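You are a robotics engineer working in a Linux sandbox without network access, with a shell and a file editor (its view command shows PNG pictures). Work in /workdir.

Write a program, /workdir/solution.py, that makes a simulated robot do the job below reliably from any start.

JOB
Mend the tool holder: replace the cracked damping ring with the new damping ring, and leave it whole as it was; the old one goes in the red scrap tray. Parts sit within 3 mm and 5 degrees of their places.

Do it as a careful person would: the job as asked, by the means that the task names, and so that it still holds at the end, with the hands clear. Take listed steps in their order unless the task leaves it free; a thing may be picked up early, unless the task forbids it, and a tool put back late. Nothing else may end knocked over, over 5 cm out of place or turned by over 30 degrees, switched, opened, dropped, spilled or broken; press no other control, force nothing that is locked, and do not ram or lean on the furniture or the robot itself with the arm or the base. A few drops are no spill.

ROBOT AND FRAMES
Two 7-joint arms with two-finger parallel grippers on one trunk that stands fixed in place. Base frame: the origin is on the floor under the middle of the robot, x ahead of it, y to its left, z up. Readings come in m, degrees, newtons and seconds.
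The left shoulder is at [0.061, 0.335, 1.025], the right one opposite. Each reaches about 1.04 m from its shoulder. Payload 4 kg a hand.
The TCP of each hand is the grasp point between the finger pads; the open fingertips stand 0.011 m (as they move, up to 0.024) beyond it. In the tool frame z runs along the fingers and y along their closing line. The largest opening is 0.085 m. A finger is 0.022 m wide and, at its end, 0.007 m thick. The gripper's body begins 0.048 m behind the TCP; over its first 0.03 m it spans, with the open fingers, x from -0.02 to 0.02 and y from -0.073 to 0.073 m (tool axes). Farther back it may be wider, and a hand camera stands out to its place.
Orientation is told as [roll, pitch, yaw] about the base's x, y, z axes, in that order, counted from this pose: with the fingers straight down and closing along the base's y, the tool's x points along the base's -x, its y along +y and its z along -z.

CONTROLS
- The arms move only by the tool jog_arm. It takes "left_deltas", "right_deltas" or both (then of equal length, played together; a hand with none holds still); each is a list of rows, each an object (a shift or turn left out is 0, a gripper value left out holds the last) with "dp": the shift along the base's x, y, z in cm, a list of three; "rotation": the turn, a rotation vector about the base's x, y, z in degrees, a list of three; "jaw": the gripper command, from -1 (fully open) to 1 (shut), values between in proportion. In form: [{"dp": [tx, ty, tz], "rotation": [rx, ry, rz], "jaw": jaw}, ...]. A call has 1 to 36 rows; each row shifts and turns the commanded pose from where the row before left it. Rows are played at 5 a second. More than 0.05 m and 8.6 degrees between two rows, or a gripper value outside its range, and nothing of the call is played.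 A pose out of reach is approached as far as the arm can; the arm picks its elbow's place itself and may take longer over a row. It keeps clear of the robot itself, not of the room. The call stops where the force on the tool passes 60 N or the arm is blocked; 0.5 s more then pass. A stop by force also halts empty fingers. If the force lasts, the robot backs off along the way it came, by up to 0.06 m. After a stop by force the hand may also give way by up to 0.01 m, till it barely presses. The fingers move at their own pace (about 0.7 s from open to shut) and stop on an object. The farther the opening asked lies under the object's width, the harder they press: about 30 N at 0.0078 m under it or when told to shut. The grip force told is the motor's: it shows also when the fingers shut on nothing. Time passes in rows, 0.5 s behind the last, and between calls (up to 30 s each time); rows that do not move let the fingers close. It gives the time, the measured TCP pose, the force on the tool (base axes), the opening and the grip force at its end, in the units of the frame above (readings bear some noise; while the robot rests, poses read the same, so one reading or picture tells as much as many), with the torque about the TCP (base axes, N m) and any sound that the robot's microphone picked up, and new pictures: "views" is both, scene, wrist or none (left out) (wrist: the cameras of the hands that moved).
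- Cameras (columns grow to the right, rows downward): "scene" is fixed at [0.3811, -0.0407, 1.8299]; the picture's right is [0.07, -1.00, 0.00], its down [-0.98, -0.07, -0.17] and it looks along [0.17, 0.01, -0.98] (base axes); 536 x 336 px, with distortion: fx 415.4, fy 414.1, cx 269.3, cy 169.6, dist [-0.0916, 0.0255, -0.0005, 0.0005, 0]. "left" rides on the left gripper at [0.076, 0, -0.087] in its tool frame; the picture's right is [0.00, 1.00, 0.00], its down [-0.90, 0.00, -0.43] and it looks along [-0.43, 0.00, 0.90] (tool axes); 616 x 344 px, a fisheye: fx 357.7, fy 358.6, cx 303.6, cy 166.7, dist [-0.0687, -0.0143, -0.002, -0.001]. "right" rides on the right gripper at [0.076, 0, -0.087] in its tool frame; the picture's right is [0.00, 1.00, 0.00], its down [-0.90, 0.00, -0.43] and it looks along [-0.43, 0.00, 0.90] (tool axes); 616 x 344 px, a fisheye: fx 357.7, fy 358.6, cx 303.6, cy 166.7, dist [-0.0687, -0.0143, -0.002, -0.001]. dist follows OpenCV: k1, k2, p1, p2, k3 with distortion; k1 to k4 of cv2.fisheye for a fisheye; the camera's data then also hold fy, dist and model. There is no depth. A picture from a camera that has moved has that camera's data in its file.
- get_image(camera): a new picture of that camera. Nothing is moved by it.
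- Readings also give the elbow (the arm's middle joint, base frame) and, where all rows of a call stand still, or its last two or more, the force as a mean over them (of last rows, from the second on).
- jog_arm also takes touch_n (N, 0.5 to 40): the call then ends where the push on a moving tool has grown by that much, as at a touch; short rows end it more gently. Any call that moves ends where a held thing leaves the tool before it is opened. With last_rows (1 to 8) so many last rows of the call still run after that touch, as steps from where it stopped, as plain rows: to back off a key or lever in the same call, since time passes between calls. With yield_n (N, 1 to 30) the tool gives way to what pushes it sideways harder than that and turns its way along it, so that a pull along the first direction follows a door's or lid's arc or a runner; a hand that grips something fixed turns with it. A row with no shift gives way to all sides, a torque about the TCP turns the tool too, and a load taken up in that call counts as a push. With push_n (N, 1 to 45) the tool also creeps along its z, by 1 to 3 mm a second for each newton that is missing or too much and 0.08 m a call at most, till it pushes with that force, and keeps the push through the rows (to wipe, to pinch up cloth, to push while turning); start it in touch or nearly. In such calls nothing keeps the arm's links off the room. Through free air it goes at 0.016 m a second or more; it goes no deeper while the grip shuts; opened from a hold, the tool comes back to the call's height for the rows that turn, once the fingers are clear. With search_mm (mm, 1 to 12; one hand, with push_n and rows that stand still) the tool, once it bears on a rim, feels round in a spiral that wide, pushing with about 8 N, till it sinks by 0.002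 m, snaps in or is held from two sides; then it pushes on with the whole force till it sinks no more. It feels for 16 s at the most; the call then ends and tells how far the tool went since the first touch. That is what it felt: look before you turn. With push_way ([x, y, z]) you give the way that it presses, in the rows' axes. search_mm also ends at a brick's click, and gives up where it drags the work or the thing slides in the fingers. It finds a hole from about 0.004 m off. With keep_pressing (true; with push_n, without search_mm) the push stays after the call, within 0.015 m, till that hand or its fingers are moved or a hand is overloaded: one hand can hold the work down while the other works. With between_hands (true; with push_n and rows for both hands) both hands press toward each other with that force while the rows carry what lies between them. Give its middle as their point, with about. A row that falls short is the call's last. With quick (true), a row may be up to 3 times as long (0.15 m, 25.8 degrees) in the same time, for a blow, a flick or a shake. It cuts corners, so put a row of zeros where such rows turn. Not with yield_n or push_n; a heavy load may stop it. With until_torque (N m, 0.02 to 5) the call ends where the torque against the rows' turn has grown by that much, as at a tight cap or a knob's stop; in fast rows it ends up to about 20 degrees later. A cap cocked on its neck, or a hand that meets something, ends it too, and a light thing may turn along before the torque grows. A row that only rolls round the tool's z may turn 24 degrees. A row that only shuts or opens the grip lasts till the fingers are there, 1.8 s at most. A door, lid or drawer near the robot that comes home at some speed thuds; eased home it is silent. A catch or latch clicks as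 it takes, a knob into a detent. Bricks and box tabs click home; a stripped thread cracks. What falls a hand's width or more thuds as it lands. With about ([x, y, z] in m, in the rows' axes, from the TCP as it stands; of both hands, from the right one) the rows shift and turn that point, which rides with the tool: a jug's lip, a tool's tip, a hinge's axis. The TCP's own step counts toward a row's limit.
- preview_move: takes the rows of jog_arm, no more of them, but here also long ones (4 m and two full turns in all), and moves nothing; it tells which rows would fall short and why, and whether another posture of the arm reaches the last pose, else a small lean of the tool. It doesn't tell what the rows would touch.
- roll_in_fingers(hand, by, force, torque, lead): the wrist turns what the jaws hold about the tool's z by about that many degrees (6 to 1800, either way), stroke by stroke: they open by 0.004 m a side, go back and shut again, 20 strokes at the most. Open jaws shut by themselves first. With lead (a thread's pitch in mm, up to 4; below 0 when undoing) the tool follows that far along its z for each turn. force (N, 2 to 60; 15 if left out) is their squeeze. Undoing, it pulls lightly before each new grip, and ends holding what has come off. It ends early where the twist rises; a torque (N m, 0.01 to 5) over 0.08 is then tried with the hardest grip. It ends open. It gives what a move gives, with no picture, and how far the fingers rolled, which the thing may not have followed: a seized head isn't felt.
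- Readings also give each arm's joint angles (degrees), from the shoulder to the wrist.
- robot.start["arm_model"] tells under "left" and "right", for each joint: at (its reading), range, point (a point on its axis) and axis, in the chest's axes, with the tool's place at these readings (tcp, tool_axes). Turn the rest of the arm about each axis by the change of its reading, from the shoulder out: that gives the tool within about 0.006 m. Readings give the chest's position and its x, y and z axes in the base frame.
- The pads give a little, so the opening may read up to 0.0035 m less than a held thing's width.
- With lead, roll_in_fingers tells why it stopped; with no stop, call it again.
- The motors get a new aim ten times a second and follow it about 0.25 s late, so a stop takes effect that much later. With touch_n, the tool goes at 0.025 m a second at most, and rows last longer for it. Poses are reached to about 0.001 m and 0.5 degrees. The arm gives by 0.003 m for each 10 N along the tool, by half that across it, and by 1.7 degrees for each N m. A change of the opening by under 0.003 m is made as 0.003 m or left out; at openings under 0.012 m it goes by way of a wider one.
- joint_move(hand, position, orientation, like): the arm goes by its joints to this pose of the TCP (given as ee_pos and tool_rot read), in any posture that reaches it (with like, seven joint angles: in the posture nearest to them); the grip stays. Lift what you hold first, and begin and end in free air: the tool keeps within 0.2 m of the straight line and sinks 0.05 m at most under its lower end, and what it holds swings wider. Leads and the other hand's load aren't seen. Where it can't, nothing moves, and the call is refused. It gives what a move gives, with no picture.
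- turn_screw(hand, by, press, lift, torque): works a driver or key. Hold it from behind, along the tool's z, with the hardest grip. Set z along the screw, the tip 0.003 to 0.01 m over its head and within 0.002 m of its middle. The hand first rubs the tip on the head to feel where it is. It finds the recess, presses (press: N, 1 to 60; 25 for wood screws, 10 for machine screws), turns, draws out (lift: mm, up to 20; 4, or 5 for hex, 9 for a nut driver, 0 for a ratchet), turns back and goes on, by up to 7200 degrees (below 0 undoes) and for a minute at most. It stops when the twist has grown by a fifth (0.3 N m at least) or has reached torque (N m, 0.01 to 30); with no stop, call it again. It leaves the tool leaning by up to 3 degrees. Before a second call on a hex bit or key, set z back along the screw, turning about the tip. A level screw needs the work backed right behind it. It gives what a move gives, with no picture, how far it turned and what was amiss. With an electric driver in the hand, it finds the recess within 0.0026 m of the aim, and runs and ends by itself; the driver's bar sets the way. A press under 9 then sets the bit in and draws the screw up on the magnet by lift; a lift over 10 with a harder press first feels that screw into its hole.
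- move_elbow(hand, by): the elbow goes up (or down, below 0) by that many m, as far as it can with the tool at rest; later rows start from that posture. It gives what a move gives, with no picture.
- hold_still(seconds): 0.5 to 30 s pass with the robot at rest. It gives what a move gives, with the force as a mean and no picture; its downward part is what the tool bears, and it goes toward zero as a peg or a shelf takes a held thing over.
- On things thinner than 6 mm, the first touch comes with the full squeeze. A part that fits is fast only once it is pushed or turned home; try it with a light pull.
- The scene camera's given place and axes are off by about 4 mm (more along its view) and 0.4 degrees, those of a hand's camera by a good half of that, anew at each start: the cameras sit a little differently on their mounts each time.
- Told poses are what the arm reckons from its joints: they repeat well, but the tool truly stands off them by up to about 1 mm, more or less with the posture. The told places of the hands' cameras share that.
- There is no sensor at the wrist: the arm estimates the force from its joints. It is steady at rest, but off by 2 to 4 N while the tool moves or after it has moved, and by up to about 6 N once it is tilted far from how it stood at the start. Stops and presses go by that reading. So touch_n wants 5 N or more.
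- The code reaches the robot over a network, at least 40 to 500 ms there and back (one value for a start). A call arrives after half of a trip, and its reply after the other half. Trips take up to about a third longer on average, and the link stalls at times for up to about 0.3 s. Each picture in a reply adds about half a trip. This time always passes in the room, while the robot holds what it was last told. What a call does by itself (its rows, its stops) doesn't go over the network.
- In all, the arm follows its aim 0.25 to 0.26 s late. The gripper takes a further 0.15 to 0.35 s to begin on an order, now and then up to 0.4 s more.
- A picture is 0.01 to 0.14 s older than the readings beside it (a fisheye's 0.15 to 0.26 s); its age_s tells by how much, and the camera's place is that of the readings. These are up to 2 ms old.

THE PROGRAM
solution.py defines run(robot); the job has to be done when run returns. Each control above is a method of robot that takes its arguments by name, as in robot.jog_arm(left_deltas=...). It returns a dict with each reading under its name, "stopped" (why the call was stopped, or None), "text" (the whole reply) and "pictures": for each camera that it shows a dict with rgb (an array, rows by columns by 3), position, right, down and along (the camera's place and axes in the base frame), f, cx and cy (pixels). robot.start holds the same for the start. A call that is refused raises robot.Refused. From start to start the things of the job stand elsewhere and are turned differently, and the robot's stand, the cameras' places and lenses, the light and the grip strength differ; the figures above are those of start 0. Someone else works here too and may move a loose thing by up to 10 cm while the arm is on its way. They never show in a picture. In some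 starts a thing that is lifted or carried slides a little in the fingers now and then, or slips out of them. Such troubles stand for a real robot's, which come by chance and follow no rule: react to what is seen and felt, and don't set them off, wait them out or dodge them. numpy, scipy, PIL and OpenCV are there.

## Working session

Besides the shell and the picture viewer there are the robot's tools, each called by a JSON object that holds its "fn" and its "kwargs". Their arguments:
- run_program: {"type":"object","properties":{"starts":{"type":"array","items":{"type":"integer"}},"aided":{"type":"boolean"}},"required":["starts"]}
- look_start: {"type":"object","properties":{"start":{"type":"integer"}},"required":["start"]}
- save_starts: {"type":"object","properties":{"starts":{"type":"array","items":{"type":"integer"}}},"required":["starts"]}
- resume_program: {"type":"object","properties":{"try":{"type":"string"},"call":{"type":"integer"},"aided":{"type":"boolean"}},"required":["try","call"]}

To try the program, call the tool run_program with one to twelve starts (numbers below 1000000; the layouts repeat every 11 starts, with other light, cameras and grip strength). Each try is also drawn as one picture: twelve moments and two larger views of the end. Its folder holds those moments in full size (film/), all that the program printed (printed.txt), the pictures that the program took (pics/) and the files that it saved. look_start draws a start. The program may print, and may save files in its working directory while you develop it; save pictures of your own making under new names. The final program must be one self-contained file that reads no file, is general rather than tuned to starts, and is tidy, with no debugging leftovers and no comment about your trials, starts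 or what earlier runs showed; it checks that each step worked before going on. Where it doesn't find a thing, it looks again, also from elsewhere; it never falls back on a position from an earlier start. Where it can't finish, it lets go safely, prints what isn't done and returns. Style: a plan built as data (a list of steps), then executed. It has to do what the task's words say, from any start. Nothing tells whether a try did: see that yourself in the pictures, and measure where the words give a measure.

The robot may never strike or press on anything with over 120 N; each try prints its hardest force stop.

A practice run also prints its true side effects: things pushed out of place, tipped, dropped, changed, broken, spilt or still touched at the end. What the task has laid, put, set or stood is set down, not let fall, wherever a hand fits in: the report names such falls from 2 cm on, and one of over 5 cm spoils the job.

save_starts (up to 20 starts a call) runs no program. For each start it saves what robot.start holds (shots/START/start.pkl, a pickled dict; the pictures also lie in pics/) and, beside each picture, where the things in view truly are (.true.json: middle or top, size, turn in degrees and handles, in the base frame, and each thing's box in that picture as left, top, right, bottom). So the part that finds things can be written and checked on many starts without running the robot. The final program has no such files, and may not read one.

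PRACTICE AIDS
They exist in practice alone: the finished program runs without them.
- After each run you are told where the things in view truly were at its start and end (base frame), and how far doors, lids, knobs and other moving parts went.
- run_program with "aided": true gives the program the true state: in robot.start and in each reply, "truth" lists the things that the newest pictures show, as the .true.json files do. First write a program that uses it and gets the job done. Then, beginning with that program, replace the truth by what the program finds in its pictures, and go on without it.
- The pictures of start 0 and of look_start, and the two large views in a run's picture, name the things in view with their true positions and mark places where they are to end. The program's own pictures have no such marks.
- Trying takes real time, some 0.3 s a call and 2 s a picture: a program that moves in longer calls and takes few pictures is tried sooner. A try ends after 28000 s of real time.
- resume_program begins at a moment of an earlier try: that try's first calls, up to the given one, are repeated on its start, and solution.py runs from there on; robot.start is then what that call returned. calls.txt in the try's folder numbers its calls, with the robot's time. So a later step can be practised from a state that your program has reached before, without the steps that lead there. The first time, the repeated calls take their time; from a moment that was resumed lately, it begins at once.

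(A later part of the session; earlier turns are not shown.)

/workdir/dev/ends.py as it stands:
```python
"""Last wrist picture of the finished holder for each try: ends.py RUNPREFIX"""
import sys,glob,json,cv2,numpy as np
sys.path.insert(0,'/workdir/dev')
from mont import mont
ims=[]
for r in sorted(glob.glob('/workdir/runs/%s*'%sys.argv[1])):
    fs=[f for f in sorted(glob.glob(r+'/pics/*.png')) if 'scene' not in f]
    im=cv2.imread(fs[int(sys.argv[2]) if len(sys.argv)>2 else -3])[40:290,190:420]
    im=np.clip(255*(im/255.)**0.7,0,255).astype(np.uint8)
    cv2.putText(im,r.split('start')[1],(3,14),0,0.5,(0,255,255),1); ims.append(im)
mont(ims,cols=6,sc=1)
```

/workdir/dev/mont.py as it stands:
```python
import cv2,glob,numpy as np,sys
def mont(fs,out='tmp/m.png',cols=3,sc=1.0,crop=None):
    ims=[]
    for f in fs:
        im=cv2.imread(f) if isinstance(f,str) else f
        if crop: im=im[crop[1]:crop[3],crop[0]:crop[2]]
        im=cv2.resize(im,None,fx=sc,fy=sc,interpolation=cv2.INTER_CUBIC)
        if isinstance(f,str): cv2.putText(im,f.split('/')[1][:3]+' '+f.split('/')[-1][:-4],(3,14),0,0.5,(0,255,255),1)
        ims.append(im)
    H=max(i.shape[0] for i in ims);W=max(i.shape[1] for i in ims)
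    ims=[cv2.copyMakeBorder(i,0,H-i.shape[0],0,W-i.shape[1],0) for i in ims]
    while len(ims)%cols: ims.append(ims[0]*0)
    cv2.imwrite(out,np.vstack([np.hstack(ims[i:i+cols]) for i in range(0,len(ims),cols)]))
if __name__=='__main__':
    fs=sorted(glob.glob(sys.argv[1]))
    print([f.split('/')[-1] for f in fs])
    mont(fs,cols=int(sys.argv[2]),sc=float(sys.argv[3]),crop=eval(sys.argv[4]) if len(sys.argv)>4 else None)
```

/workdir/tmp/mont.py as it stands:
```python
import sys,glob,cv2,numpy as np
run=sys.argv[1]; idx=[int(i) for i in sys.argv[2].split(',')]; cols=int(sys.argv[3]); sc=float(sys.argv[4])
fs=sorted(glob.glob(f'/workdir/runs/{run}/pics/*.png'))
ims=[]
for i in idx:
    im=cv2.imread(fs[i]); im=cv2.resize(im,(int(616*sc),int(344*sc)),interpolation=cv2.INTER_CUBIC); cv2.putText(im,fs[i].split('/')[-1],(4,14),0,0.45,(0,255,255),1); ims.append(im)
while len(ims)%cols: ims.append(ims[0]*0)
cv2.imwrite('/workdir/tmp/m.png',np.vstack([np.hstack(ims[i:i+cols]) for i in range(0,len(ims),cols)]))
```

```bash
cd /workdir && cmp solution.py dev/main_v057.py && echo same && wc -l solution.py && python3 dev/ends.py 057 && ls runs | tail -15
```

```text
same
1198 solution.py
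056_start2047
056_start2049
056_start2054
057_start7000
057_start7001
057_start7002
057_start7003
057_start7004
057_start7005
057_start7006
057_start7007
057_start7008
057_start7009
057_start7010
057_start7011
```

```bash
cd /workdir && sed -n 1,420p solution.py
```

```text
"""Mend the tool holder: swap its cracked damping ring for the new one.

Cap and sleeve come off and are parked on the mat, the cracked ring goes into the
scrap tray, then new ring, sleeve and cap go back on and the cap is pressed home.
Every part is looked for before it is taken and again after it is let go, so one
that has been moved or has slipped is found and taken anew.
"""
from collections import namedtuple
from itertools import product

import cv2
import numpy as np
from scipy.spatial.transform import Rotation

MM = 0.001
UP = np.array([0.0, 0.0, 1.0])

# ---------------------------------------------------------------- the things

# A part is a tube. `bores` are its inner radii at top and bottom, `seat` is the height
# of its middle over the bench when fitted, `depth` how far the TCP stays above that
# middle in a grasp and `grip` the opening asked. `lines` are the circles that show on
# it: (radius in mm, height over the middle in mm, kind, weight).
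Part = namedtuple("Part", "name radius half bores seat depth grip tint lines")
Pose = namedtuple("Pose", "centre axis")
Patch = namedtuple("Patch", "centre sides angle area")
Reach = namedtuple("Reach", "point yaw lean")

# Tints of the log colour ratios: hue and its leeway in degrees, least and greatest strength.
ORANGE, BROWN, RED, GREEN = (61, 24, 0.24, 3), (31, 16, 0.15, 0.6), (13, 16, 0.6, 3), (150, 35, 0.11, 1)

RING_LINES = ((23.9, 6, "edge", 1), (23.9, -6, "edge", 1), (15.2, 6, "edge", 1), (15.2, -6, "edge", 1),
              (20, 6, "face", 1), (20, -6, "face", 1), (24, 0, "face", 1))
CAP_LINES = ((19.6, 10, "edge", 1.3), (20.9, -10, "edge", 1.3), (7.6, 8.6, "edge", 1), (7.5, 4.4, "hole", 1),
             (14.3, -10, "edge", 1.5), (20.2, 4.4, "groove", 2),
             (14, 10, "face", 1), (17.5, -10, "face", 1), (20.9, -2, "face", 1))
SLEEVE_LINES = ((25.8, 17.5, "edge", 0.7), (25.8, -17.5, "edge", 0.7), (15.2, 17.5, "hole", 1.5),
                (15.2, -17.5, "hole", 1.5), (25.8, 14.6, "band", 2.5),
                (21, 17.5, "face", 1), (21, -17.5, "face", 1), (25.8, 0, "face", 1))

CAP = Part("dust cap", 0.021, 0.010, (0.008, 0.0143), 0.114, 0.016, 0.034, None, CAP_LINES)
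SLEEVE = Part("locking sleeve", 0.026, 0.0175, (0.0155, 0.0155), 0.0855, 0.0175, 0.044, None, SLEEVE_LINES)
OLD_RING = Part("cracked ring", 0.024, 0.0065, (0.0155, 0.0155), 0.0615, 0.013, 0.0, BROWN, RING_LINES)
NEW_RING = Part("new ring", 0.024, 0.0065, (0.0155, 0.0155), 0.0615, 0.0165, 0.042, ORANGE, RING_LINES)

NOSE = 0.118                                       # the spindle's top, over the bench
HOLDER = ((0.060, 0.012), (0.037, 0.022), (0.028, 0.055), (0.015, NOSE))   # (radius, height)
PLATE_SIDE = 0.09
CLUTTER_HEIGHT = 0.04
WORK_DEPTH, MACHINE_HEIGHT = 0.24, 0.45            # farther behind the holder, things are taken to be this tall
TRAY_SIDES, TRAY_RIM, TRAY_FLOOR = np.array([0.11, 0.13]), 0.022, 0.004

PLAN = [
    ("find the holder and the tray", "survey"),
    ("measure the spindle", "measure_spindle"),
    ("take off the dust cap", "park", CAP),
    ("take off the locking sleeve", "park", SLEEVE),
    ("put the cracked ring in the scrap tray", "scrap", OLD_RING),
    ("fit the new ring", "fit", NEW_RING),
    ("fit the locking sleeve", "fit", SLEEVE),
    ("fit the dust cap", "fit", CAP),
    ("press the dust cap home", "press_home", CAP),
    ("see that the cracked ring is still in the tray", "scrap", OLD_RING),
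]

TRIES = 20
SHIFTS = 5                      # of a part that lies badly, before it is taken as it lies
AIMS = (0, 1.5, -1.5, 3, -3)    # mm along the tool's x, tried in turn where a part won't go onto the spindle
FINGER_TIP = 0.0235             # beyond the TCP, with the fingers partly shut
PAD_GIVE = 0.0005
LEAST_GRASP = 0.023             # narrower than this, the fingers have a part by its wall or with something else
UPPER_ARM, FOREARM, WRIST = 0.42, 0.314, 0.3095      # the last from wrist to TCP
ARM_SPAN = (0.28, 0.725)
CELL = 0.0025
GRID = np.stack(np.meshgrid(np.arange(0.0, 1.2, CELL), np.arange(-1.0, 1.0, CELL), indexing="ij"), -1)


class Mishap(Exception):
    """A move went wrong; looking again and retrying may mend it."""


class Unfinished(Exception):
    """A step can't be done."""


# ---------------------------------------------------------------- geometry

def unit(v):
    return v / np.maximum(np.linalg.norm(v, axis=-1, keepdims=True), 1e-9)


def wrap(degrees):
    return (degrees + 180) % 360 - 180


def bearing(v):
    return np.degrees(np.arctan2(v[1], v[0]))


def tilt(axis):
    return np.degrees(np.arccos(np.clip(axis[2], -1, 1)))


def slant(axis):
    """Degrees by which a part is off standing on an end or lying on its side."""
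    return abs(wrap(4 * tilt(axis))) / 4


def apart(a, b):
    """Distance between two points, seen from above."""
    return np.linalg.norm(np.asarray(a)[..., :2] - np.asarray(b)[..., :2], axis=-1)


def tool_axes(yaw, lean, roll=0.0):
    """The tool's x, y, z as columns. A positive lean lifts the hand's camera."""
    return Rotation.from_euler("xyz", [roll, lean, yaw], degrees=True).as_matrix() * [-1, 1, -1]


def at_height(goal, height):
    return goal._replace(point=np.array([*goal.point[:2], height]))


def stand_height(part, axis):
    """How high a part's middle is over what it rests on."""
    return part.half * abs(axis[2]) + part.radius * np.hypot(axis[0], axis[1])


def cell(points):
    index = np.round((np.asarray(points)[..., :2] - GRID[0, 0]) / CELL).astype(int)
    return tuple(np.moveaxis(np.clip(index, 0, np.array(GRID.shape[:2]) - 1), -1, 0))


def disc(radius):
    return cv2.getStructuringElement(cv2.MORPH_ELLIPSE, (2 * round(radius / CELL) + 1,) * 2)


def beyond_rim(patch, points):
    """How far points lie outside a tray's rim; below 0 inside it."""
    cos, sin = np.cos(patch.angle), np.sin(patch.angle)
    local = (np.asarray(points)[..., :2] - patch.centre) @ np.array([[cos, -sin], [sin, cos]])
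    return np.max(abs(local) - TRAY_SIDES / 2, axis=-1)


def hand_points(opening, stroke=0.0):
    """Points that fill the gripper and its camera, and the way of fingers shutting by `stroke`, in the tool frame."""
    pad = opening / 2 / MM
    boxes = [((-11, 11), (pad - stroke / 2 / MM, pad + 8), (-10, 21), 6), ((-13, 13), (pad, pad + 24), (-45, -12), 12),
             ((-22, 22), (0, 75), (-78, -46), 15), ((-52, 52), (0, 52), (-320, -82), 26),
             ((45, 92), (0, 16), (-104, -71), 12)]
    points = np.vstack([list(product(*(np.linspace(a, b, int(np.ceil((b - a) / step)) + 1) for a, b in sides)))
                        for *sides, step in boxes])
    return np.vstack([points, points * [1, -1, 1]]) * MM


# ---------------------------------------------------------------- seeing

def sample(image, pixels):
    return cv2.remap(image, pixels[..., 0], pixels[..., 1], cv2.INTER_LINEAR, borderMode=cv2.BORDER_REPLICATE)


class Picture:
    """A camera picture as brightness and colour relative to the greys in it."""

    def __init__(self, shot, shift=0.0):
        self.eye = np.float32(np.array(shot["position"]) + shift)
        u, _, v = np.linalg.svd(np.array([shot["right"], shot["down"], shot["along"]], float))
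        self.axes = np.float32(u @ v)
        self.focal, self.middle = np.float32([shot["f"], shot["fy"]]), np.float32([shot["cx"], shot["cy"]])
        self.dist, self.fisheye = np.float32(shot["dist"]), shot["model"] == "fisheye"
        logs = np.log(cv2.GaussianBlur(shot["rgb"].astype(np.float32), (0, 0), 0.6) + 12)
        colourful = np.ptp(logs, axis=2)
        logs -= np.median(logs[colourful <= max(0.3, np.percentile(colourful, 5))], axis=0)
        self.layers = np.dstack([logs.mean(2), logs[..., 0] - logs[..., 1], logs[..., 1] - logs[..., 2]])
        self.open_view = np.pad(np.ones(np.array(logs.shape[:2]) - 6, np.uint8), 3)
        self.cache = {}

    def project(self, points):
        x, y, z = np.tensordot(self.axes, np.float32(points) - self.eye, (1, -1))
        if self.fisheye:
            r = np.hypot(x, y) + 1e-9
            angle = np.arctan2(r, z)
            gain = angle * np.polyval(np.float32([*self.dist[::-1], 1]), np.minimum(angle * angle, 1.5)) / r
            x, y = x * gain, y * gain
        else:
            k1, k2, p1, p2, k3 = self.dist
            x, y = x / z, y / z
            r2 = x * x + y * y
            gain = np.polyval(np.float32([k3, k2, k1, 1]), r2)
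            x, y = x * gain + 2 * p1 * x * y + p2 * (r2 + 2 * x * x), y * gain + p1 * (r2 + 2 * y * y) + 2 * p2 * x * y
        return np.stack([x, y], -1) * self.focal + self.middle

    def shows(self, pixels):
        return sample(self.open_view, pixels) > 0

    def hide(self, corners):
        """Rules out the pixels that a convex body covers."""
        cv2.fillConvexPoly(self.open_view, cv2.convexHull(self.project(corners).astype(np.int32)), 0)

    def tinted(self, tint):
        """From 0 to 1, how well each pixel has that tint (None is grey)."""
        colour = cv2.GaussianBlur(self.layers[..., 1:], (0, 0), 0.8)
        strength = np.linalg.norm(colour, axis=2) + 1e-6
        if tint is None:
            return np.clip((0.22 - strength) / 0.1, 0, 1)
        hue, leeway, least, most = tint
        off = abs(wrap(np.degrees(np.arctan2(colour[..., 1], colour[..., 0])) - hue))
        return np.clip((leeway - off) / 7, 0, 1) * np.clip(3 * np.minimum(strength / least, most / strength) - 2, 0, 1)

    def blurred(self, tint, sigma):
        """Brightness, two colour ratios and the tint, blurred."""
        key = (tint, max(round(sigma, 1), 0.3))
        if key not in self.cache:
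            self.cache[key] = cv2.GaussianBlur(np.dstack([self.layers, self.tinted(tint)]), (0, 0), key[1])
        return self.cache[key]

    def flat(self, image, height):
        """An image of this camera, or its upper rows, laid onto GRID at that height; and the cells it covers."""
        pixels = self.project(np.dstack([GRID, np.full(GRID.shape[:2], height)]))
        steep = apart(GRID, self.eye) < 1.6 * (self.eye[2] - height)
        return sample(image, pixels), self.shows(pixels) & steep & (pixels[..., 1] < len(image))

    def patches(self, tint, height, bridge=2 * MM):
        tinted, covered = self.flat(self.tinted(tint), height)
        return find_patches(covered & (tinted > 0.5), bridge)


def find_patches(mask, bridge):
    """The rectangles round a GRID mask's blobs, short side first, the largest blob first."""
    speck = np.ones((2, 2), np.uint8)
    mask = cv2.dilate(cv2.erode(mask.astype(np.uint8), speck, anchor=(0, 0)), speck, anchor=(1, 1))
    labels = cv2.connectedComponents(cv2.dilate(mask, disc(bridge)))[1][mask > 0]
    marked, patches = np.float32(GRID[mask > 0]), []
    for label in np.unique(labels):
        points = marked[labels == label]
        centre, sides, angle = cv2.minAreaRect(points)
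        angle += 90 * (sides[0] > sides[1])
        area = cv2.contourArea(cv2.convexHull(points))
        patches.append(Patch(np.array(centre), np.sort(sides), np.radians(angle), area))
    return sorted(patches, key=lambda patch: -patch.area)


def outline(part, eye, centres, axes, count):
    """For many poses at once, yields each line's kind, points, the way across it and the visible length per point."""
    high = np.sum((eye - centres) * axes, 1, keepdims=True)
    out = eye - centres - high * axes
    far = np.linalg.norm(out, axis=1, keepdims=True) + 1e-9
    towards = out / far
    aside = np.cross(axes, towards)
    angles = (np.arange(count, dtype=np.float32) + 0.5) * 2 * np.pi / count
    cos, sin = np.cos(angles), np.sin(angles)
    radial = cos[:, None] * towards[:, None] + sin[:, None] * aside[:, None]
    normal = np.cross(cos[:, None] * aside[:, None] - sin[:, None] * towards[:, None], unit(eye - centres)[:, None])
    face, bore = np.sign(high) * part.half, np.where(high > 0, *np.float32(part.bores))
    face_on = np.clip(3 * (abs(high) - part.half) / far, 0, 1)
    for radius, height, kind, weight in part.lines:
        radius, height = radius * MM, height * MM
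        depth = abs(height - face)
        if radius > part.radius - 2 * MM:
            seen = far * cos > radius
        else:
            k = (face - height) / (high - height + 1e-9)
            in_mouth = np.hypot(radius * cos * (1 - k) + k * far, radius * sin * (1 - k)) < bore
            seen = face_on * (depth < 0.025) * in_mouth
        seen = np.maximum(seen, face_on * (depth < 2 * MM))
        points = (centres + height * axes)[:, None] + radius * radial
        yield kind, points, normal * np.sign(high - height)[..., None], seen * (weight * 2 * np.pi * radius / count)
    graze, steps = np.minimum(part.radius / far, 1), count // 8
    heights = ((np.arange(steps, dtype=np.float32) + 0.5) * 2 / steps - 1) * part.half
    for side in (-1, 1):
        normal = graze * towards + side * np.sqrt(1 - graze ** 2) * aside
        points = (centres + part.radius * normal)[:, None] + heights[:, None] * axes[:, None]
        shortening = np.linalg.norm(np.cross(axes[:, None], unit(eye - points)), axis=2, keepdims=True)
        yield "edge", points, normal[:, None] * shortening, (far > part.radius) * np.full(steps, 2 * part.half / steps)


class Matcher:
    """Finds the pose in which a part's lines lie best on one or more pictures."""

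    CHANCE = {"edge": 0.6, "hole": 0.8, "band": 0.5, "groove": 0.1}
    PALENESS = {"band": np.float32([1.6, 1.2, 1.2, 0]), "groove": np.float32([-4, 0, 0, 0])}

    def __init__(self, part, pictures, nose=None, oddness=None, squash=None):
        self.part, self.pictures, self.nose, self.oddness, self.squash = part, pictures, nose, oddness, squash

    def behind_spindle(self, eye, points):
        ray, offset = eye - points, points - self.nose.astype(np.float32)
        nearest = -np.sum(offset[..., :2] * ray[..., :2], -1) / (np.sum(ray[..., :2] ** 2, -1) + 1e-9)
        along = np.clip(np.minimum(nearest, -offset[..., 2] / (ray[..., 2] + 1e-9)), 0, 1)
        return (offset[..., 2] < 0) & (apart(offset, -along[..., None] * ray) < 0.0135)

    def evidence(self, picture, centres, axes, scale):
        """How well one picture shows each pose, from contrasts over about `scale` metres."""
        part, eye = self.part, picture.eye
        pixel = float(np.linalg.norm(centres.mean(0) - eye) / picture.focal[0])
        count, scale = (24 if scale > 1.5 * MM else 64), max(float(scale), 0.9 * pixel)
        image = picture.blurred(part.tint, 0.6 * scale / pixel)
        threaded = self.nose is not None and apart(centres, self.nose)[:, None] < 0.01
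        edges, tinted, faces = np.zeros((3, len(centres)))
        for kind, points, across, length in outline(part, eye, centres, axes, count):
            if not length.any():
                continue
            if self.squash is not None:
                points = centres[:, None] + (points - centres[:, None]) @ self.squash
            size, pixels = np.linalg.norm(across, axis=2), picture.project(points)
            length = length * size * picture.shows(pixels) / (2 * np.pi * part.radius)
            if self.nose is not None:
                length = length * ~self.behind_spindle(eye, points)
            if kind == "face":
                tinted += np.sum(length * sample(image, pixels)[..., 3], 1)
                faces += np.sum(length, 1)
                continue
            width = scale + MM * (kind == "band")
            step = picture.project(points + across * (width / (size[..., None] + 1e-9))) - pixels
            outer, inner = sample(image, pixels + step), sample(image, pixels - step)
            if kind == "edge":
                contrast = np.linalg.norm((outer - inner)[..., :4 if part.tint else 3], axis=2)
            elif kind == "hole":
                contrast = (outer - inner)[..., 0]
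                contrast = np.where(threaded, abs(contrast), contrast)
            else:
                middle, paleness = sample(image, pixels), self.PALENESS[kind]
                contrast = np.minimum((middle - outer) @ paleness, (middle - inner) @ paleness)
            edges += np.sum(length * (np.log1p(np.maximum(contrast, 0) / 0.1) - self.CHANCE[kind]), 1)
        share = np.minimum(tinted / (0.75 * faces + 1e-9), 1)
        return np.minimum(edges, edges * share) + (tinted if part.tint else 0) - (faces - tinted)

    def scores(self, centres, axes, scale):
        centres, axes = np.float32(centres), np.float32(axes)
        scores = np.mean([self.evidence(picture, centres, axes, scale) for picture in self.pictures], axis=0)
        return scores - (self.oddness(self.part, centres, axes) if self.oddness else 0)

    def refine(self, pose, spread, sway, rounds=13):
        """Score and best pose within about `spread` metres (x, y, z) and `sway` degrees of a guess."""
        random = np.random.default_rng(0)
        first = unit(np.cross(pose.axis, [0.3, 0.7, 0.1]))
        sways = np.radians(sway) * np.array([first, np.cross(pose.axis, first)])
        mean, cover = np.zeros(5), np.eye(5)
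        for turn in range(rounds):
            steps = random.multivariate_normal(mean, cover, 120 if turn else 500)
            scale = max(0.4 * MM, min(2 * MM, 0.6 * np.max(spread)) * 0.75 ** turn)
            scores = self.scores(pose.centre + steps[:, :3] * spread, unit(pose.axis + steps[:, 3:] @ sways), scale)
            best = steps[np.argsort(-scores)[:20]] - mean
            mean, cover = mean + best.mean(0), 0.25 * cover + 0.75 * best.T @ best / len(best)
        pose = Pose(pose.centre + mean[:3] * spread, unit(pose.axis + mean[3:] @ sways))
        return self.scores(pose.centre[None], pose.axis[None], 0.4 * MM)[0], pose

    def search(self, centres, axes, keep=8):
        """(score, pose) pairs refined from the most promising of many guesses, the best first."""
        scores = np.concatenate([self.scores(centres[i:i + 1000], axes[i:i + 1000], 2.5 * MM)
                                 for i in range(0, len(centres), 1000)])
        found = []
        for _ in range(keep):
            best = np.argmax(scores)
            found.append(self.refine(Pose(centres[best], axes[best]), 3.5 * MM, 9))
            scores[(np.linalg.norm(centres - centres[best], axis=1) < 0.012) & (axes @ axes[best] > 0.85)] = -np.inf
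        return sorted(found, key=lambda match: -match[0])


# ---------------------------------------------------------------- moving

def is_block(stop):
    """Whether a move was stopped by anything but the load sliding in the fingers."""
    return bool(stop) and "left the tool" not in stop


class Hand:
    """One arm. Its poses are a TCP point, a yaw and a lean about the level closing line."""

    def __init__(self, robot, side):
        self.robot, self.side, self.reply = robot, side, robot.start
        self.sign = 1 if side == "left" else -1
        self.shoulder = np.array([0.061, 0.335 * self.sign, 1.025])
        self.camera_error, self.last_sound = np.zeros(3), ""

    def reading(self, name):
        return self.reply[f"{self.side}_{name}"]

    @property
    def point(self):
        return np.array(self.reading("ee_pos"))

    @property
    def yaw(self):
        return self.reading("tool_rot")[2]

    @property
    def pose(self):
        return Reach(self.point, self.yaw, self.reading("tool_rot")[1])

    @property
    def axes(self):
        return tool_axes(*self.reading("tool_rot")[::-1])

    @property
    def grips_something(self):
        return self.reading("gripper_force") > 0.5 and self.reading("gripper_width") > 0.012

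    def easy_yaw(self, point):
        """The yaw that leaves the last joint in the middle of its range."""
        return bearing(np.asarray(point) - self.shoulder) + 180

    def unwound(self, point, yaw):
        return self.easy_yaw(point) + wrap(yaw - self.easy_yaw(point))

    def play(self, rows, **options):
        """Plays rows and tells why they were stopped, or ''."""
        for first in range(0, len(rows), 36):
            self.reply = self.robot.jog_arm(**{f"{self.side}_deltas": rows[first:first + 36]}, **options)
            self.last_sound = self.reply.get("heard") or self.last_sound
            if "out of reach" in self.reply["text"]:
                raise Mishap("a pose is out of reach")
            if self.reply["stopped"]:
                return self.reply["stopped"]
        return ""

    def rows(self, goals, pace, turn=8):
        """Rows that lead from the present pose through some goals, in steps of `pace` metres and `turn` degrees."""
        roll, lean, yaw = self.reading("tool_rot")
        point, begin, rows = self.point, np.array([roll, lean, self.unwound(self.point, yaw)]), []
        for goal in goals:
```

View /workdir/tmp/m.png

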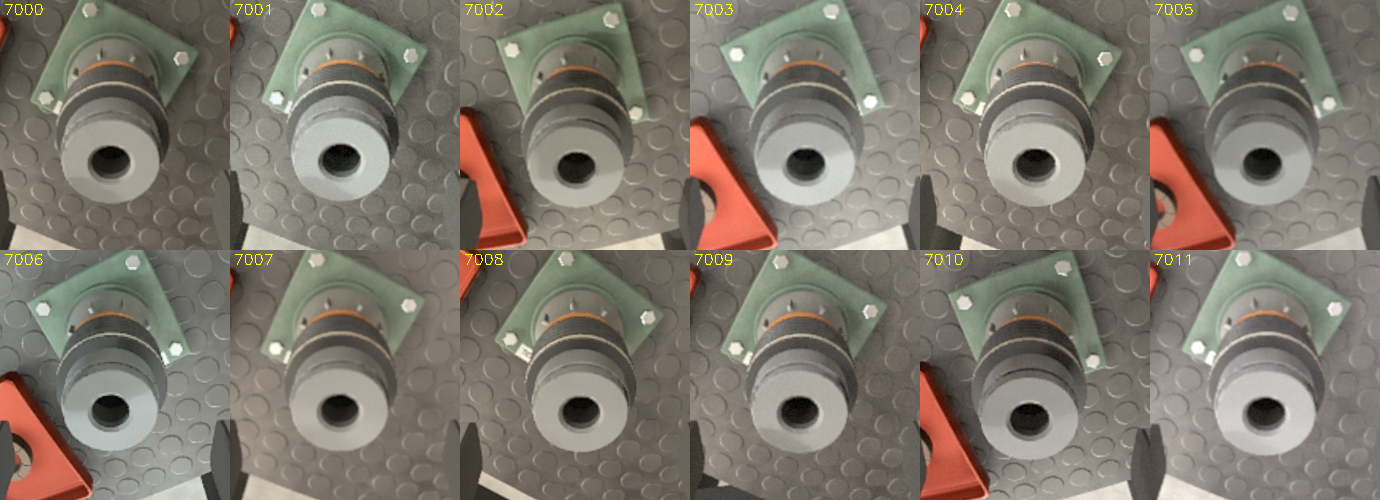

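```bash
cd /workdir && sed -n 420,820p solution.py
```

```text
        for goal in goals:
            end = np.array([0, goal.lean, self.unwound(goal.point, goal.yaw)])
            count = int(np.ceil(max(np.linalg.norm(goal.point - point) / pace, np.sum(abs(end - begin)) / turn, 1)))
            turns = Rotation.from_euler("xyz", np.linspace(begin, end, count + 1), degrees=True)
            rows += [{"dp": (100 * (goal.point - point) / count).tolist(), "rotation": step.tolist()}
                     for step in (turns[1:] * turns[:-1].inv()).as_rotvec(degrees=True)]
            point, begin = goal.point, end
        return rows

    def can_follow(self, goals):
        rows = self.rows(goals, 0.08, 20)[:36]
        return "every row is in reach" in self.robot.preview_move(**{f"{self.side}_deltas": rows})["text"]

    def drawn_in(self, pose, by):
        return pose._replace(point=pose.point + by * unit((self.shoulder - pose.point) * (1 - UP)))

    def move(self, goal, pace=0.03):
        """Goes to a pose through free air and corrects what it misses by; the slower, the more exactly."""
        for _ in range(3):
            stop = self.play(self.rows([goal], pace) + [{}])
            if stop or np.linalg.norm(self.point - goal.point) < 0.12 * pace:
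                return stop
        return ""

    def move_vertically(self, height, pace, **options):
        count = int(np.ceil(abs(height - self.point[2]) / pace)) or 1
        return self.play([{"dp": [0, 0, 100 * (height - self.point[2]) / count]}] * count, **options)

    def set_opening(self, opening):
        self.play([{"jaw": float(np.clip(1 - 2 * opening / 0.085, -1, 1))}])

    def push_down(self, force, **options):
        return self.play([{}] * 10, push_n=force, **options)

    def look(self):
        self.play([{}] * 2, views="wrist")
        picture = Picture(self.reply["pictures"][self.side], self.axes @ self.camera_error)
        pad = self.reading("gripper_width") / 2
        profile = (pad, 0.018), (pad + 0.01, 0.018), (pad, -0.05), (0.075, -0.04)
        finger = [(x, y, z) for x in (-0.012, 0.012) for y, z in profile]
        for side in (-1, 1) * (not self.grips_something):
            picture.hide(self.point + np.array(finger) * [1, side, 1] @ self.axes.T)
        return picture

    def reaches(self, goal):
        """Whether a pose is within the arm's span and the ranges of its wrist, with the elbow up."""
        pointing = tool_axes(goal.yaw, goal.lean)[:, 2]
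        arm = goal.point - WRIST * pointing - self.shoulder
        span = np.linalg.norm(arm)
        if not ARM_SPAN[0] < span < ARM_SPAN[1] or abs(wrap(goal.yaw - self.easy_yaw(goal.point))) > 136:
            return False
        droop = np.arccos((span ** 2 + FOREARM ** 2 - UPPER_ARM ** 2) / (2 * span * FOREARM))
        forearm = np.cos(droop) * unit(arm) - np.sin(droop) * unit(UP - arm * arm[2] / span ** 2)
        return np.degrees(np.arccos(forearm @ pointing)) < 112

    def stand_aside(self, x=0.30, y=0.55):
        """Goes up beside the work, elbow up and last joint in the middle of its range."""
        point = [x, y * self.sign, 1.22]
        yaw = self.easy_yaw(point)
        posture = [-self.sign * wrap(yaw - 180), 20, 0, 75, 0, 85, 0]
        try:
            self.reply = self.robot.joint_move(hand=self.side, position=point, like=posture,
                                               orientation=[0, 0, float(wrap(yaw))])
        except self.robot.Refused:
            self.move(Reach(np.array(point), yaw, 0))


# ---------------------------------------------------------------- the job

class Job:
    SURE = {CAP: 1.0, SLEEVE: 0.8, OLD_RING: 1.5, NEW_RING: 1.5}    # least score of a true match

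    def __init__(self, robot):
        self.robot = robot
        self.hands = [Hand(robot, side) for side in ("left", "right")]
        self.hand = self.hands[0]
        self.bench = self.spindle = self.tray = self.first_scene = None
        self.seen, self.clutter = np.zeros((2, *GRID.shape[:2]), bool)
        self.work_yaw = self.pressed_height = None
        self.poses = {}         # where each part was last seen
        self.held = None        # the part in the fingers
        self.in_hand = None     # its pose in the tool frame
        self.doubtful = set()   # parts that may have tumbled since
        self.fallen = set()     # parts that slipped out and haven't been reached for since
        self.failed = []        # poses of the hand that came to nothing
        self.misses = 0         # how often the held part has missed the spindle

    # -- what lies where

    def on_spindle(self, height):
        return np.array([*self.spindle, self.bench + height])

    def threaded(self, pose):
        return apart(pose.centre, self.spindle) < 0.02 and pose.centre[2] > self.bench + 0.05

    def seated(self, part, pose):
        return (apart(pose.centre, self.spindle) < 2.5 * MM and tilt(pose.axis) < 6
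                and pose.centre[2] < self.bench + part.seat + (4 if part is CAP else 2) * MM)

    def floor(self, points):
        return self.bench + TRAY_FLOOR * (beyond_rim(self.tray, points) < 0)

    def behind_holder(self, points):
        return (points - self.spindle) @ unit(self.spindle)

    def machines(self, margin):
        """The cells of GRID at the back of the bench that aren't known to be bare, widened by a margin."""
        back = (self.behind_holder(GRID) > WORK_DEPTH + margin) & (self.clutter | ~self.seen)
        return cv2.dilate(np.uint8(back), disc(margin)) > 0

    def heights(self, without):
        """How high things stand on each cell of GRID."""
        rim = beyond_rim(self.tray, GRID)
        heights = np.where(self.machines(0.02), MACHINE_HEIGHT, CLUTTER_HEIGHT * self.clutter)
        heights = np.where(rim < 0, np.where(rim > -4 * MM, TRAY_RIM, TRAY_FLOOR), heights)
        columns = [(self.spindle, radius, top) for radius, top in HOLDER]
        for part, pose in self.poses.items():
            if part is not without:
                radius = part.radius + part.half * np.hypot(*pose.axis[:2]) / 2
                columns.append((pose.centre, radius, pose.centre[2] + stand_height(part, pose.axis) - self.bench))
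        for centre, radius, top in columns:
            heights = np.maximum(heights, top * (apart(GRID, centre) < radius))
        return (heights + self.bench).astype(np.float32)

    def scene(self):
        return Picture(self.robot.get_image(camera="scene")["pictures"]["scene"])

    def overviews(self):
        yield self.scene()
        yield self.scene()
        for hand, y in product(self.hands, (0.4, 0.2, 0.0)):
            hand.stand_aside(0.45, y)
            yield hand.look()
            hand.stand_aside()

    def read_bench(self, picture):
        """Finds tray and holder in an overview; the tray's apparent size gives the bench's height."""
        guess = picture.eye[2] - (0.4 if picture.fisheye else 0.9)
        for patch in picture.patches(RED, guess):
            size = np.sqrt(patch.area / TRAY_SIDES.prod())
            if not (0.7 < size < 1.4 and np.allclose(patch.sides / size, TRAY_SIDES, rtol=0.1)):
                continue
            self.bench = picture.eye[2] - (picture.eye[2] - guess) / size - TRAY_RIM
            plates = [plate for plate in picture.patches(GREEN, self.bench + 0.008, bridge=0.02)
                      if np.allclose(plate.sides, PLATE_SIDE, rtol=0.2)]
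            if plates and self.note_tray(picture):
                self.spindle = min(plates, key=lambda plate: apart(plate.centre, self.tray.centre)).centre
                return True
        return False

    def note_tray(self, picture):
        for patch in picture.patches(RED, self.bench + 0.8 * TRAY_RIM):
            if np.allclose(patch.sides, TRAY_SIDES, atol=0.012):
                self.tray = patch
                return True
        return False

    def note_new_ring(self, picture):
        """Keeps track of the new ring while it lies on the bench."""
        tinted, covered = picture.flat(picture.tinted(ORANGE), self.bench + 2 * NEW_RING.half)
        radii = apart(GRID[:21, :21], GRID[10, 10])
        wall, hole = abs(radii - 0.02) < 3 * MM, radii < 8 * MM
        likeness = cv2.filter2D(tinted * covered, -1, wall / wall.sum() - hole / hole.sum())
        likeness[apart(GRID, self.spindle) > 0.3] = 0
        if likeness.max() > 0.65:
            centre = GRID.reshape(-1, 2)[likeness.argmax()]
            self.poses[NEW_RING] = Pose(np.array([*centre, self.bench + NEW_RING.half]), UP)

    def map_clutter(self, picture):
        """Marks what isn't bare mat, holder, tray or new ring."""
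        self.note_new_ring(picture)
        image = picture.layers[:len(picture.layers) // 2] if picture.fisheye else picture.layers
        flat, shown = picture.flat(image, self.bench)
        levels = np.clip(128 + 100 * flat, 0, 255).astype(np.uint8)
        odd = np.any(cv2.GaussianBlur(cv2.absdiff(levels, cv2.medianBlur(levels, 91)), (0, 0), 2) > [19, 9, 9], axis=2)
        odd &= apart(GRID, self.spindle) > 0.08
        if NEW_RING in self.poses:
            odd &= apart(GRID, self.poses[NEW_RING].centre) > 0.042
        for height in np.linspace(0, NOSE, 12):
            sight = GRID + (picture.eye[:2] - GRID) * height / (picture.eye[2] - self.bench)
            shown &= apart(sight, self.spindle) > 0.04
            if height < TRAY_RIM:
                odd &= beyond_rim(self.tray, sight) > 0.02
        odd = cv2.morphologyEx((odd & shown).astype(np.uint8), cv2.MORPH_OPEN, disc(5 * MM))
        self.clutter |= cv2.morphologyEx(odd, cv2.MORPH_CLOSE, disc(0.025)) > 0
        self.seen |= shown

    def guesses(self, part, around, reach, step, lifts):
        """Poses to search, on the spindle and on the bench round a point, with axes `step` degrees apart."""
        axes = []
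        for angle in range(0, 91 if part.tint else 181, step):
            count = max(1, round(360 / step * np.sin(np.radians(angle))))
            axes += [Rotation.from_euler("yz", [angle, 360 * i / count], degrees=True).apply(UP) for i in range(count)]
        spots = around[:2] + np.array(list(product(np.arange(-reach, reach, 4 * MM), repeat=2)))
        spots = spots[apart(spots, around) < reach]
        off = apart(spots, self.spindle)
        under = np.max([self.floor(spots)] + [self.bench + top * (off < radius) for radius, top in HOLDER], axis=0)
        hung = [self.on_spindle(height) for height in np.arange(part.seat, NOSE + 0.025, 3 * MM)]
        centres = [np.vstack([np.c_[spots, under + lift + stand_height(part, axis)] for lift in lifts] + hung)
                   for axis in axes]
        return np.vstack(centres), np.repeat(axes, len(centres[0]), axis=0)

    def oddness(self, part, centres, axes):
        """A penalty for poses in which a part wouldn't rest by itself, or would lie in another thing."""
        hovering = centres[:, 2] - self.floor(centres) - stand_height(part, axes.T)
        askew = apart(axes, UP) / 0.2
        lying = abs(hovering) / 0.012 + np.minimum(askew, abs(axes[:, 2]) / 0.2)
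        threaded = apart(centres, self.spindle) / 0.008 + askew
        odd = np.minimum(np.minimum(lying, threaded), 1)
        for other, pose in self.poses.items():
            if other is not part:
                odd += 2 * (np.linalg.norm(centres - pose.centre, axis=1) < 0.012)
        return 0.3 * self.SURE[part] * odd + 100 * np.maximum(-hovering - 3 * MM, 0)

    def matcher(self, part, *pictures):
        return Matcher(part, pictures, self.on_spindle(NOSE), self.oddness)

    def accept(self, matcher, score, pose):
        """A match sharpened by what the part must be resting on, or None if it is too weak."""
        part = matcher.part
        on_end = abs(pose.axis[2])          # a part on its side shows fewer lines
        if score < self.SURE[part] * (1.4 if self.clutter[cell(pose.centre)] else 0.55 + 0.45 * on_end):
            return None
        if part.tint and pose.axis[2] < 0:
            pose = Pose(pose.centre, -pose.axis)
        if self.threaded(pose):
            straight = tilt(pose.axis) < 5 or pose.centre[2] < self.bench + 0.092
            if straight and apart(pose.centre, self.spindle) < 5 * MM:
                return matcher.refine(Pose(np.array([*self.spindle, pose.centre[2]]), UP), UP * 3 * MM, 0)[1]
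            return pose
        rest = self.floor(pose.centre) + part.half
        if on_end > np.cos(np.radians(7)) and pose.centre[2] < rest + 3 * MM:
            level = Pose(np.array([*pose.centre[:2], rest]), UP * np.sign(pose.axis[2]))
            return matcher.refine(level, (1 - UP) * 2.5 * MM, 0)[1]
        return pose

    def recognise(self, part, picture, trust=1.0):
        """A part's pose if the picture shows it about where it was last seen, else None."""
        matcher = self.matcher(part, picture)
        score, pose = matcher.refine(self.poses[part], 3 * MM, 3)
        return self.accept(matcher, trust * score, pose)

    def inspect(self, part, point):
        """The pose of a part near a point, however it lies, from two views; or None."""
        yaw = bearing(self.spindle - point[:2]) if apart(point, self.spindle) > 0.03 else self.work_yaw
        first = self.view(point, yaw)
        second = self.view(point, self.hand.yaw - np.copysign(90, wrap(self.hand.yaw - self.work_yaw)))
        matcher = self.matcher(part, first, second)
        return self.accept(matcher, *matcher.search(*self.guesses(part, point, 0.024, 18, (0, 0.008)))[0])

    def look_for(self, part, point, yaw, reach):
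        picture = self.view(point, yaw)
        if part in self.poses and part not in self.doubtful:
            pose = self.recognise(part, picture)
            if pose and slant(pose.axis) < 1.5:
                return pose
        tried = []
        for score, rough in self.matcher(part, picture).search(*self.guesses(part, point, reach, 45, (0,))):
            fresh = all(apart(other, rough.centre) > 0.02 for other in tried)
            if fresh and len(tried) < 2 and score > 0.55 * self.SURE[part]:
                tried.append(rough.centre)
                pose = self.inspect(part, rough.centre)
                if pose:
                    return pose
        return None

    def changes(self, part, last):
        """Where the bench differs from its first picture, the nearest to the part's last place first."""
        self.withdraw()
        self.hand.stand_aside()
        (before, covered), (now, _) = (picture.flat(picture.blurred(None, 1.2)[..., :3], self.bench + 0.01)
                                       for picture in (self.first_scene, self.scene()))
        others = [pose.centre for other, pose in self.poses.items() if other is not part] + [self.spindle]
        unsafe = self.machines(0.06)
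        spots = [patch.centre for patch in find_patches(covered & (np.linalg.norm(now - before, axis=2) > 0.2), 8 * MM)
                 if 0.012 < patch.sides[1] < 0.12 and apart(patch.centre, self.spindle) < 0.55
                 and min(apart(patch.centre, other) for other in others) > 0.025 and not unsafe[cell(patch.centre)]]
        return sorted(spots, key=lambda spot: apart(spot, last))[:5]

    def places_to_look(self, part):
        """Yields (point, yaw of the hand, reach): its last place, changes on the bench, all round the holder."""
        last = self.poses[part].centre if part in self.poses else self.spindle
        yield last, self.work_yaw, 0.1
        for spot in self.changes(part, last):
            yield spot, bearing(self.spindle - spot), 0.1
        for point, twist in product((last, self.spindle), (120, -120, 0)):
            yield point, self.work_yaw + twist, 0.16
        yield self.tray.centre, self.work_yaw, 0.1
        for angle in np.arange(6) * np.pi / 3:
            yield self.spindle + 0.16 * np.array([np.cos(angle), np.sin(angle)]), self.work_yaw, 0.16

    def locate(self, part):
        for place in self.places_to_look(part):
            try:
                pose = self.look_for(part, *place)
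            except Mishap:
                continue
            if pose:
                self.poses[part] = pose
                self.doubtful.discard(part)
                self.clutter &= apart(GRID, pose.centre) > part.radius
                return pose
        raise Unfinished(f"the {part.name} is nowhere to be seen")

    def locate_tray(self):
        """Looks at the tray from in front of it, where nothing in the hand hides it."""
        for twist in (0, 60, -60):
            yaw = self.work_yaw + twist
            if self.note_tray(self.view(self.tray.centre - 0.035 * tool_axes(yaw, 0)[:2, 0], yaw)):
                return
        self.withdraw()
        self.move_safely(Reach(self.on_spindle(0.2) + [-0.2, 0.3 * self.hand.sign, 0], self.work_yaw, 0))
        if not self.note_tray(self.scene()):
            raise Mishap("the tray is out of sight")

    # -- ways and grasps

    def clear_height(self):
        """The TCP's height at which fingers and load pass over the holder."""
        below = FINGER_TIP
        if self.held:
            centre, axis = self.load()
            below = max(below, self.hand.point[2] - centre[2] + stand_height(self.held, axis))
        tops = [pose.centre[2] + stand_height(part, pose.axis) for part, pose in self.poses.items()]
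        return max([self.bench + NOSE, *tops]) + (0.02 if self.held else 0.01) + below

    def choose(self, options, opening, without=None, stroke=0.0):
        """Of (cost, Reach, later Reaches) tuples, the cheapest Reach that is in range and clear of other things."""
        heights, points, top = self.heights(without), hand_points(opening, stroke), self.clear_height()
        zones = [(cv2.dilate(heights, disc(margin * MM)), price) for margin, price in ((0, 200), (2, 120), (12, 15))]

        def risk(goal):
            if not (self.hand.reaches(goal) and self.hand.reaches(at_height(goal, max(goal.point[2], top)))):
                return np.inf
            cloud = goal.point + points @ tool_axes(goal.yaw, goal.lean).T
            crowding = sum(price * np.sqrt(np.sum(cloud[:, 2] < tops[cell(cloud)])) for tops, price in zones)
            failures = sum(apart(other.point, goal.point) < 0.04 and abs(wrap(other.yaw - goal.yaw)) < 25
                           and abs(other.lean - goal.lean) < 12 for other in self.failed)
            return crowding + 120 * failures

        lowest, best = np.inf, None
        for cost, *goals in sorted(options, key=lambda option: option[0]):
            for goal in goals:
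                cost += risk(goal) if cost < lowest else 0
            if cost < lowest:
                lowest, best = cost, goals[0]
        if best is None:
            raise Mishap("no pose is within reach")
        return best

    def has_grip(self):
        """Whether the fingers press on something other than the bare spindle."""
        hand = self.hand
        astride = apart(hand.point, self.spindle) < 0.02 and hand.point[2] < self.bench + NOSE + FINGER_TIP + 0.005
        return hand.grips_something and not (astride and hand.reading("gripper_width") < 0.032)

    def check_stop(self, stop):
        """Raises if a move was blocked or the load is lost."""
        hand, part = self.hand, self.held
        blocked = is_block(stop)
        if part and (stop or not self.has_grip()):
            hand.play([{}] * 4)
            load = self.load()
            at_spindle = apart(load.centre, self.spindle) < 0.03
            if not self.has_grip():
                hand.set_opening(2 * part.radius + 0.016)
                under = self.bench + NOSE if at_spindle else self.floor(load.centre)
                self.held, self.poses[part] = None, Pose(np.array([*load.centre[:2], under + part.half]), UP)
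                self.doubtful.add(part)
                self.fallen.add(part)
                raise Mishap(f"the {part.name} slipped out")
            if (blocked or part is OLD_RING) and at_spindle and load.centre[2] < self.bench + NOSE + part.half:
                self.let_go()
                raise Mishap(f"the {part.name} stays behind on the spindle")
        if blocked:
            raise Mishap("the hand met something")

    def move_safely(self, goal, pace=0.03):
        """Goes to a pose. Where something is in the way, it goes back and shuns that pose from then on."""
        origin = self.hand.pose
        for _ in range(4):
            stop = self.hand.move(goal, pace)
            if is_block(stop):
                self.failed.append(goal)
                self.hand.move(origin, pace)
            self.check_stop(stop)
            if not stop:
                return

    def rise(self, height=None, pace=0.015):
        for _ in range(4):
            goal = self.clear_height() if height is None else height
            if self.hand.point[2] < goal - 2 * MM:
                self.check_stop(self.hand.move_vertically(goal, pace))

    def travel(self, goal):
        """Goes up, across and down to a pose; nearer the shoulder where the wrist needs that to turn."""
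        self.rise()
        hand, above = self.hand, at_height(goal, max(self.clear_height(), goal.point[2]))
        for by in np.arange(0, 0.21, 0.04):
            way = [hand.drawn_in(hand.pose, by), hand.drawn_in(above, by)] * bool(by) + [above]
```

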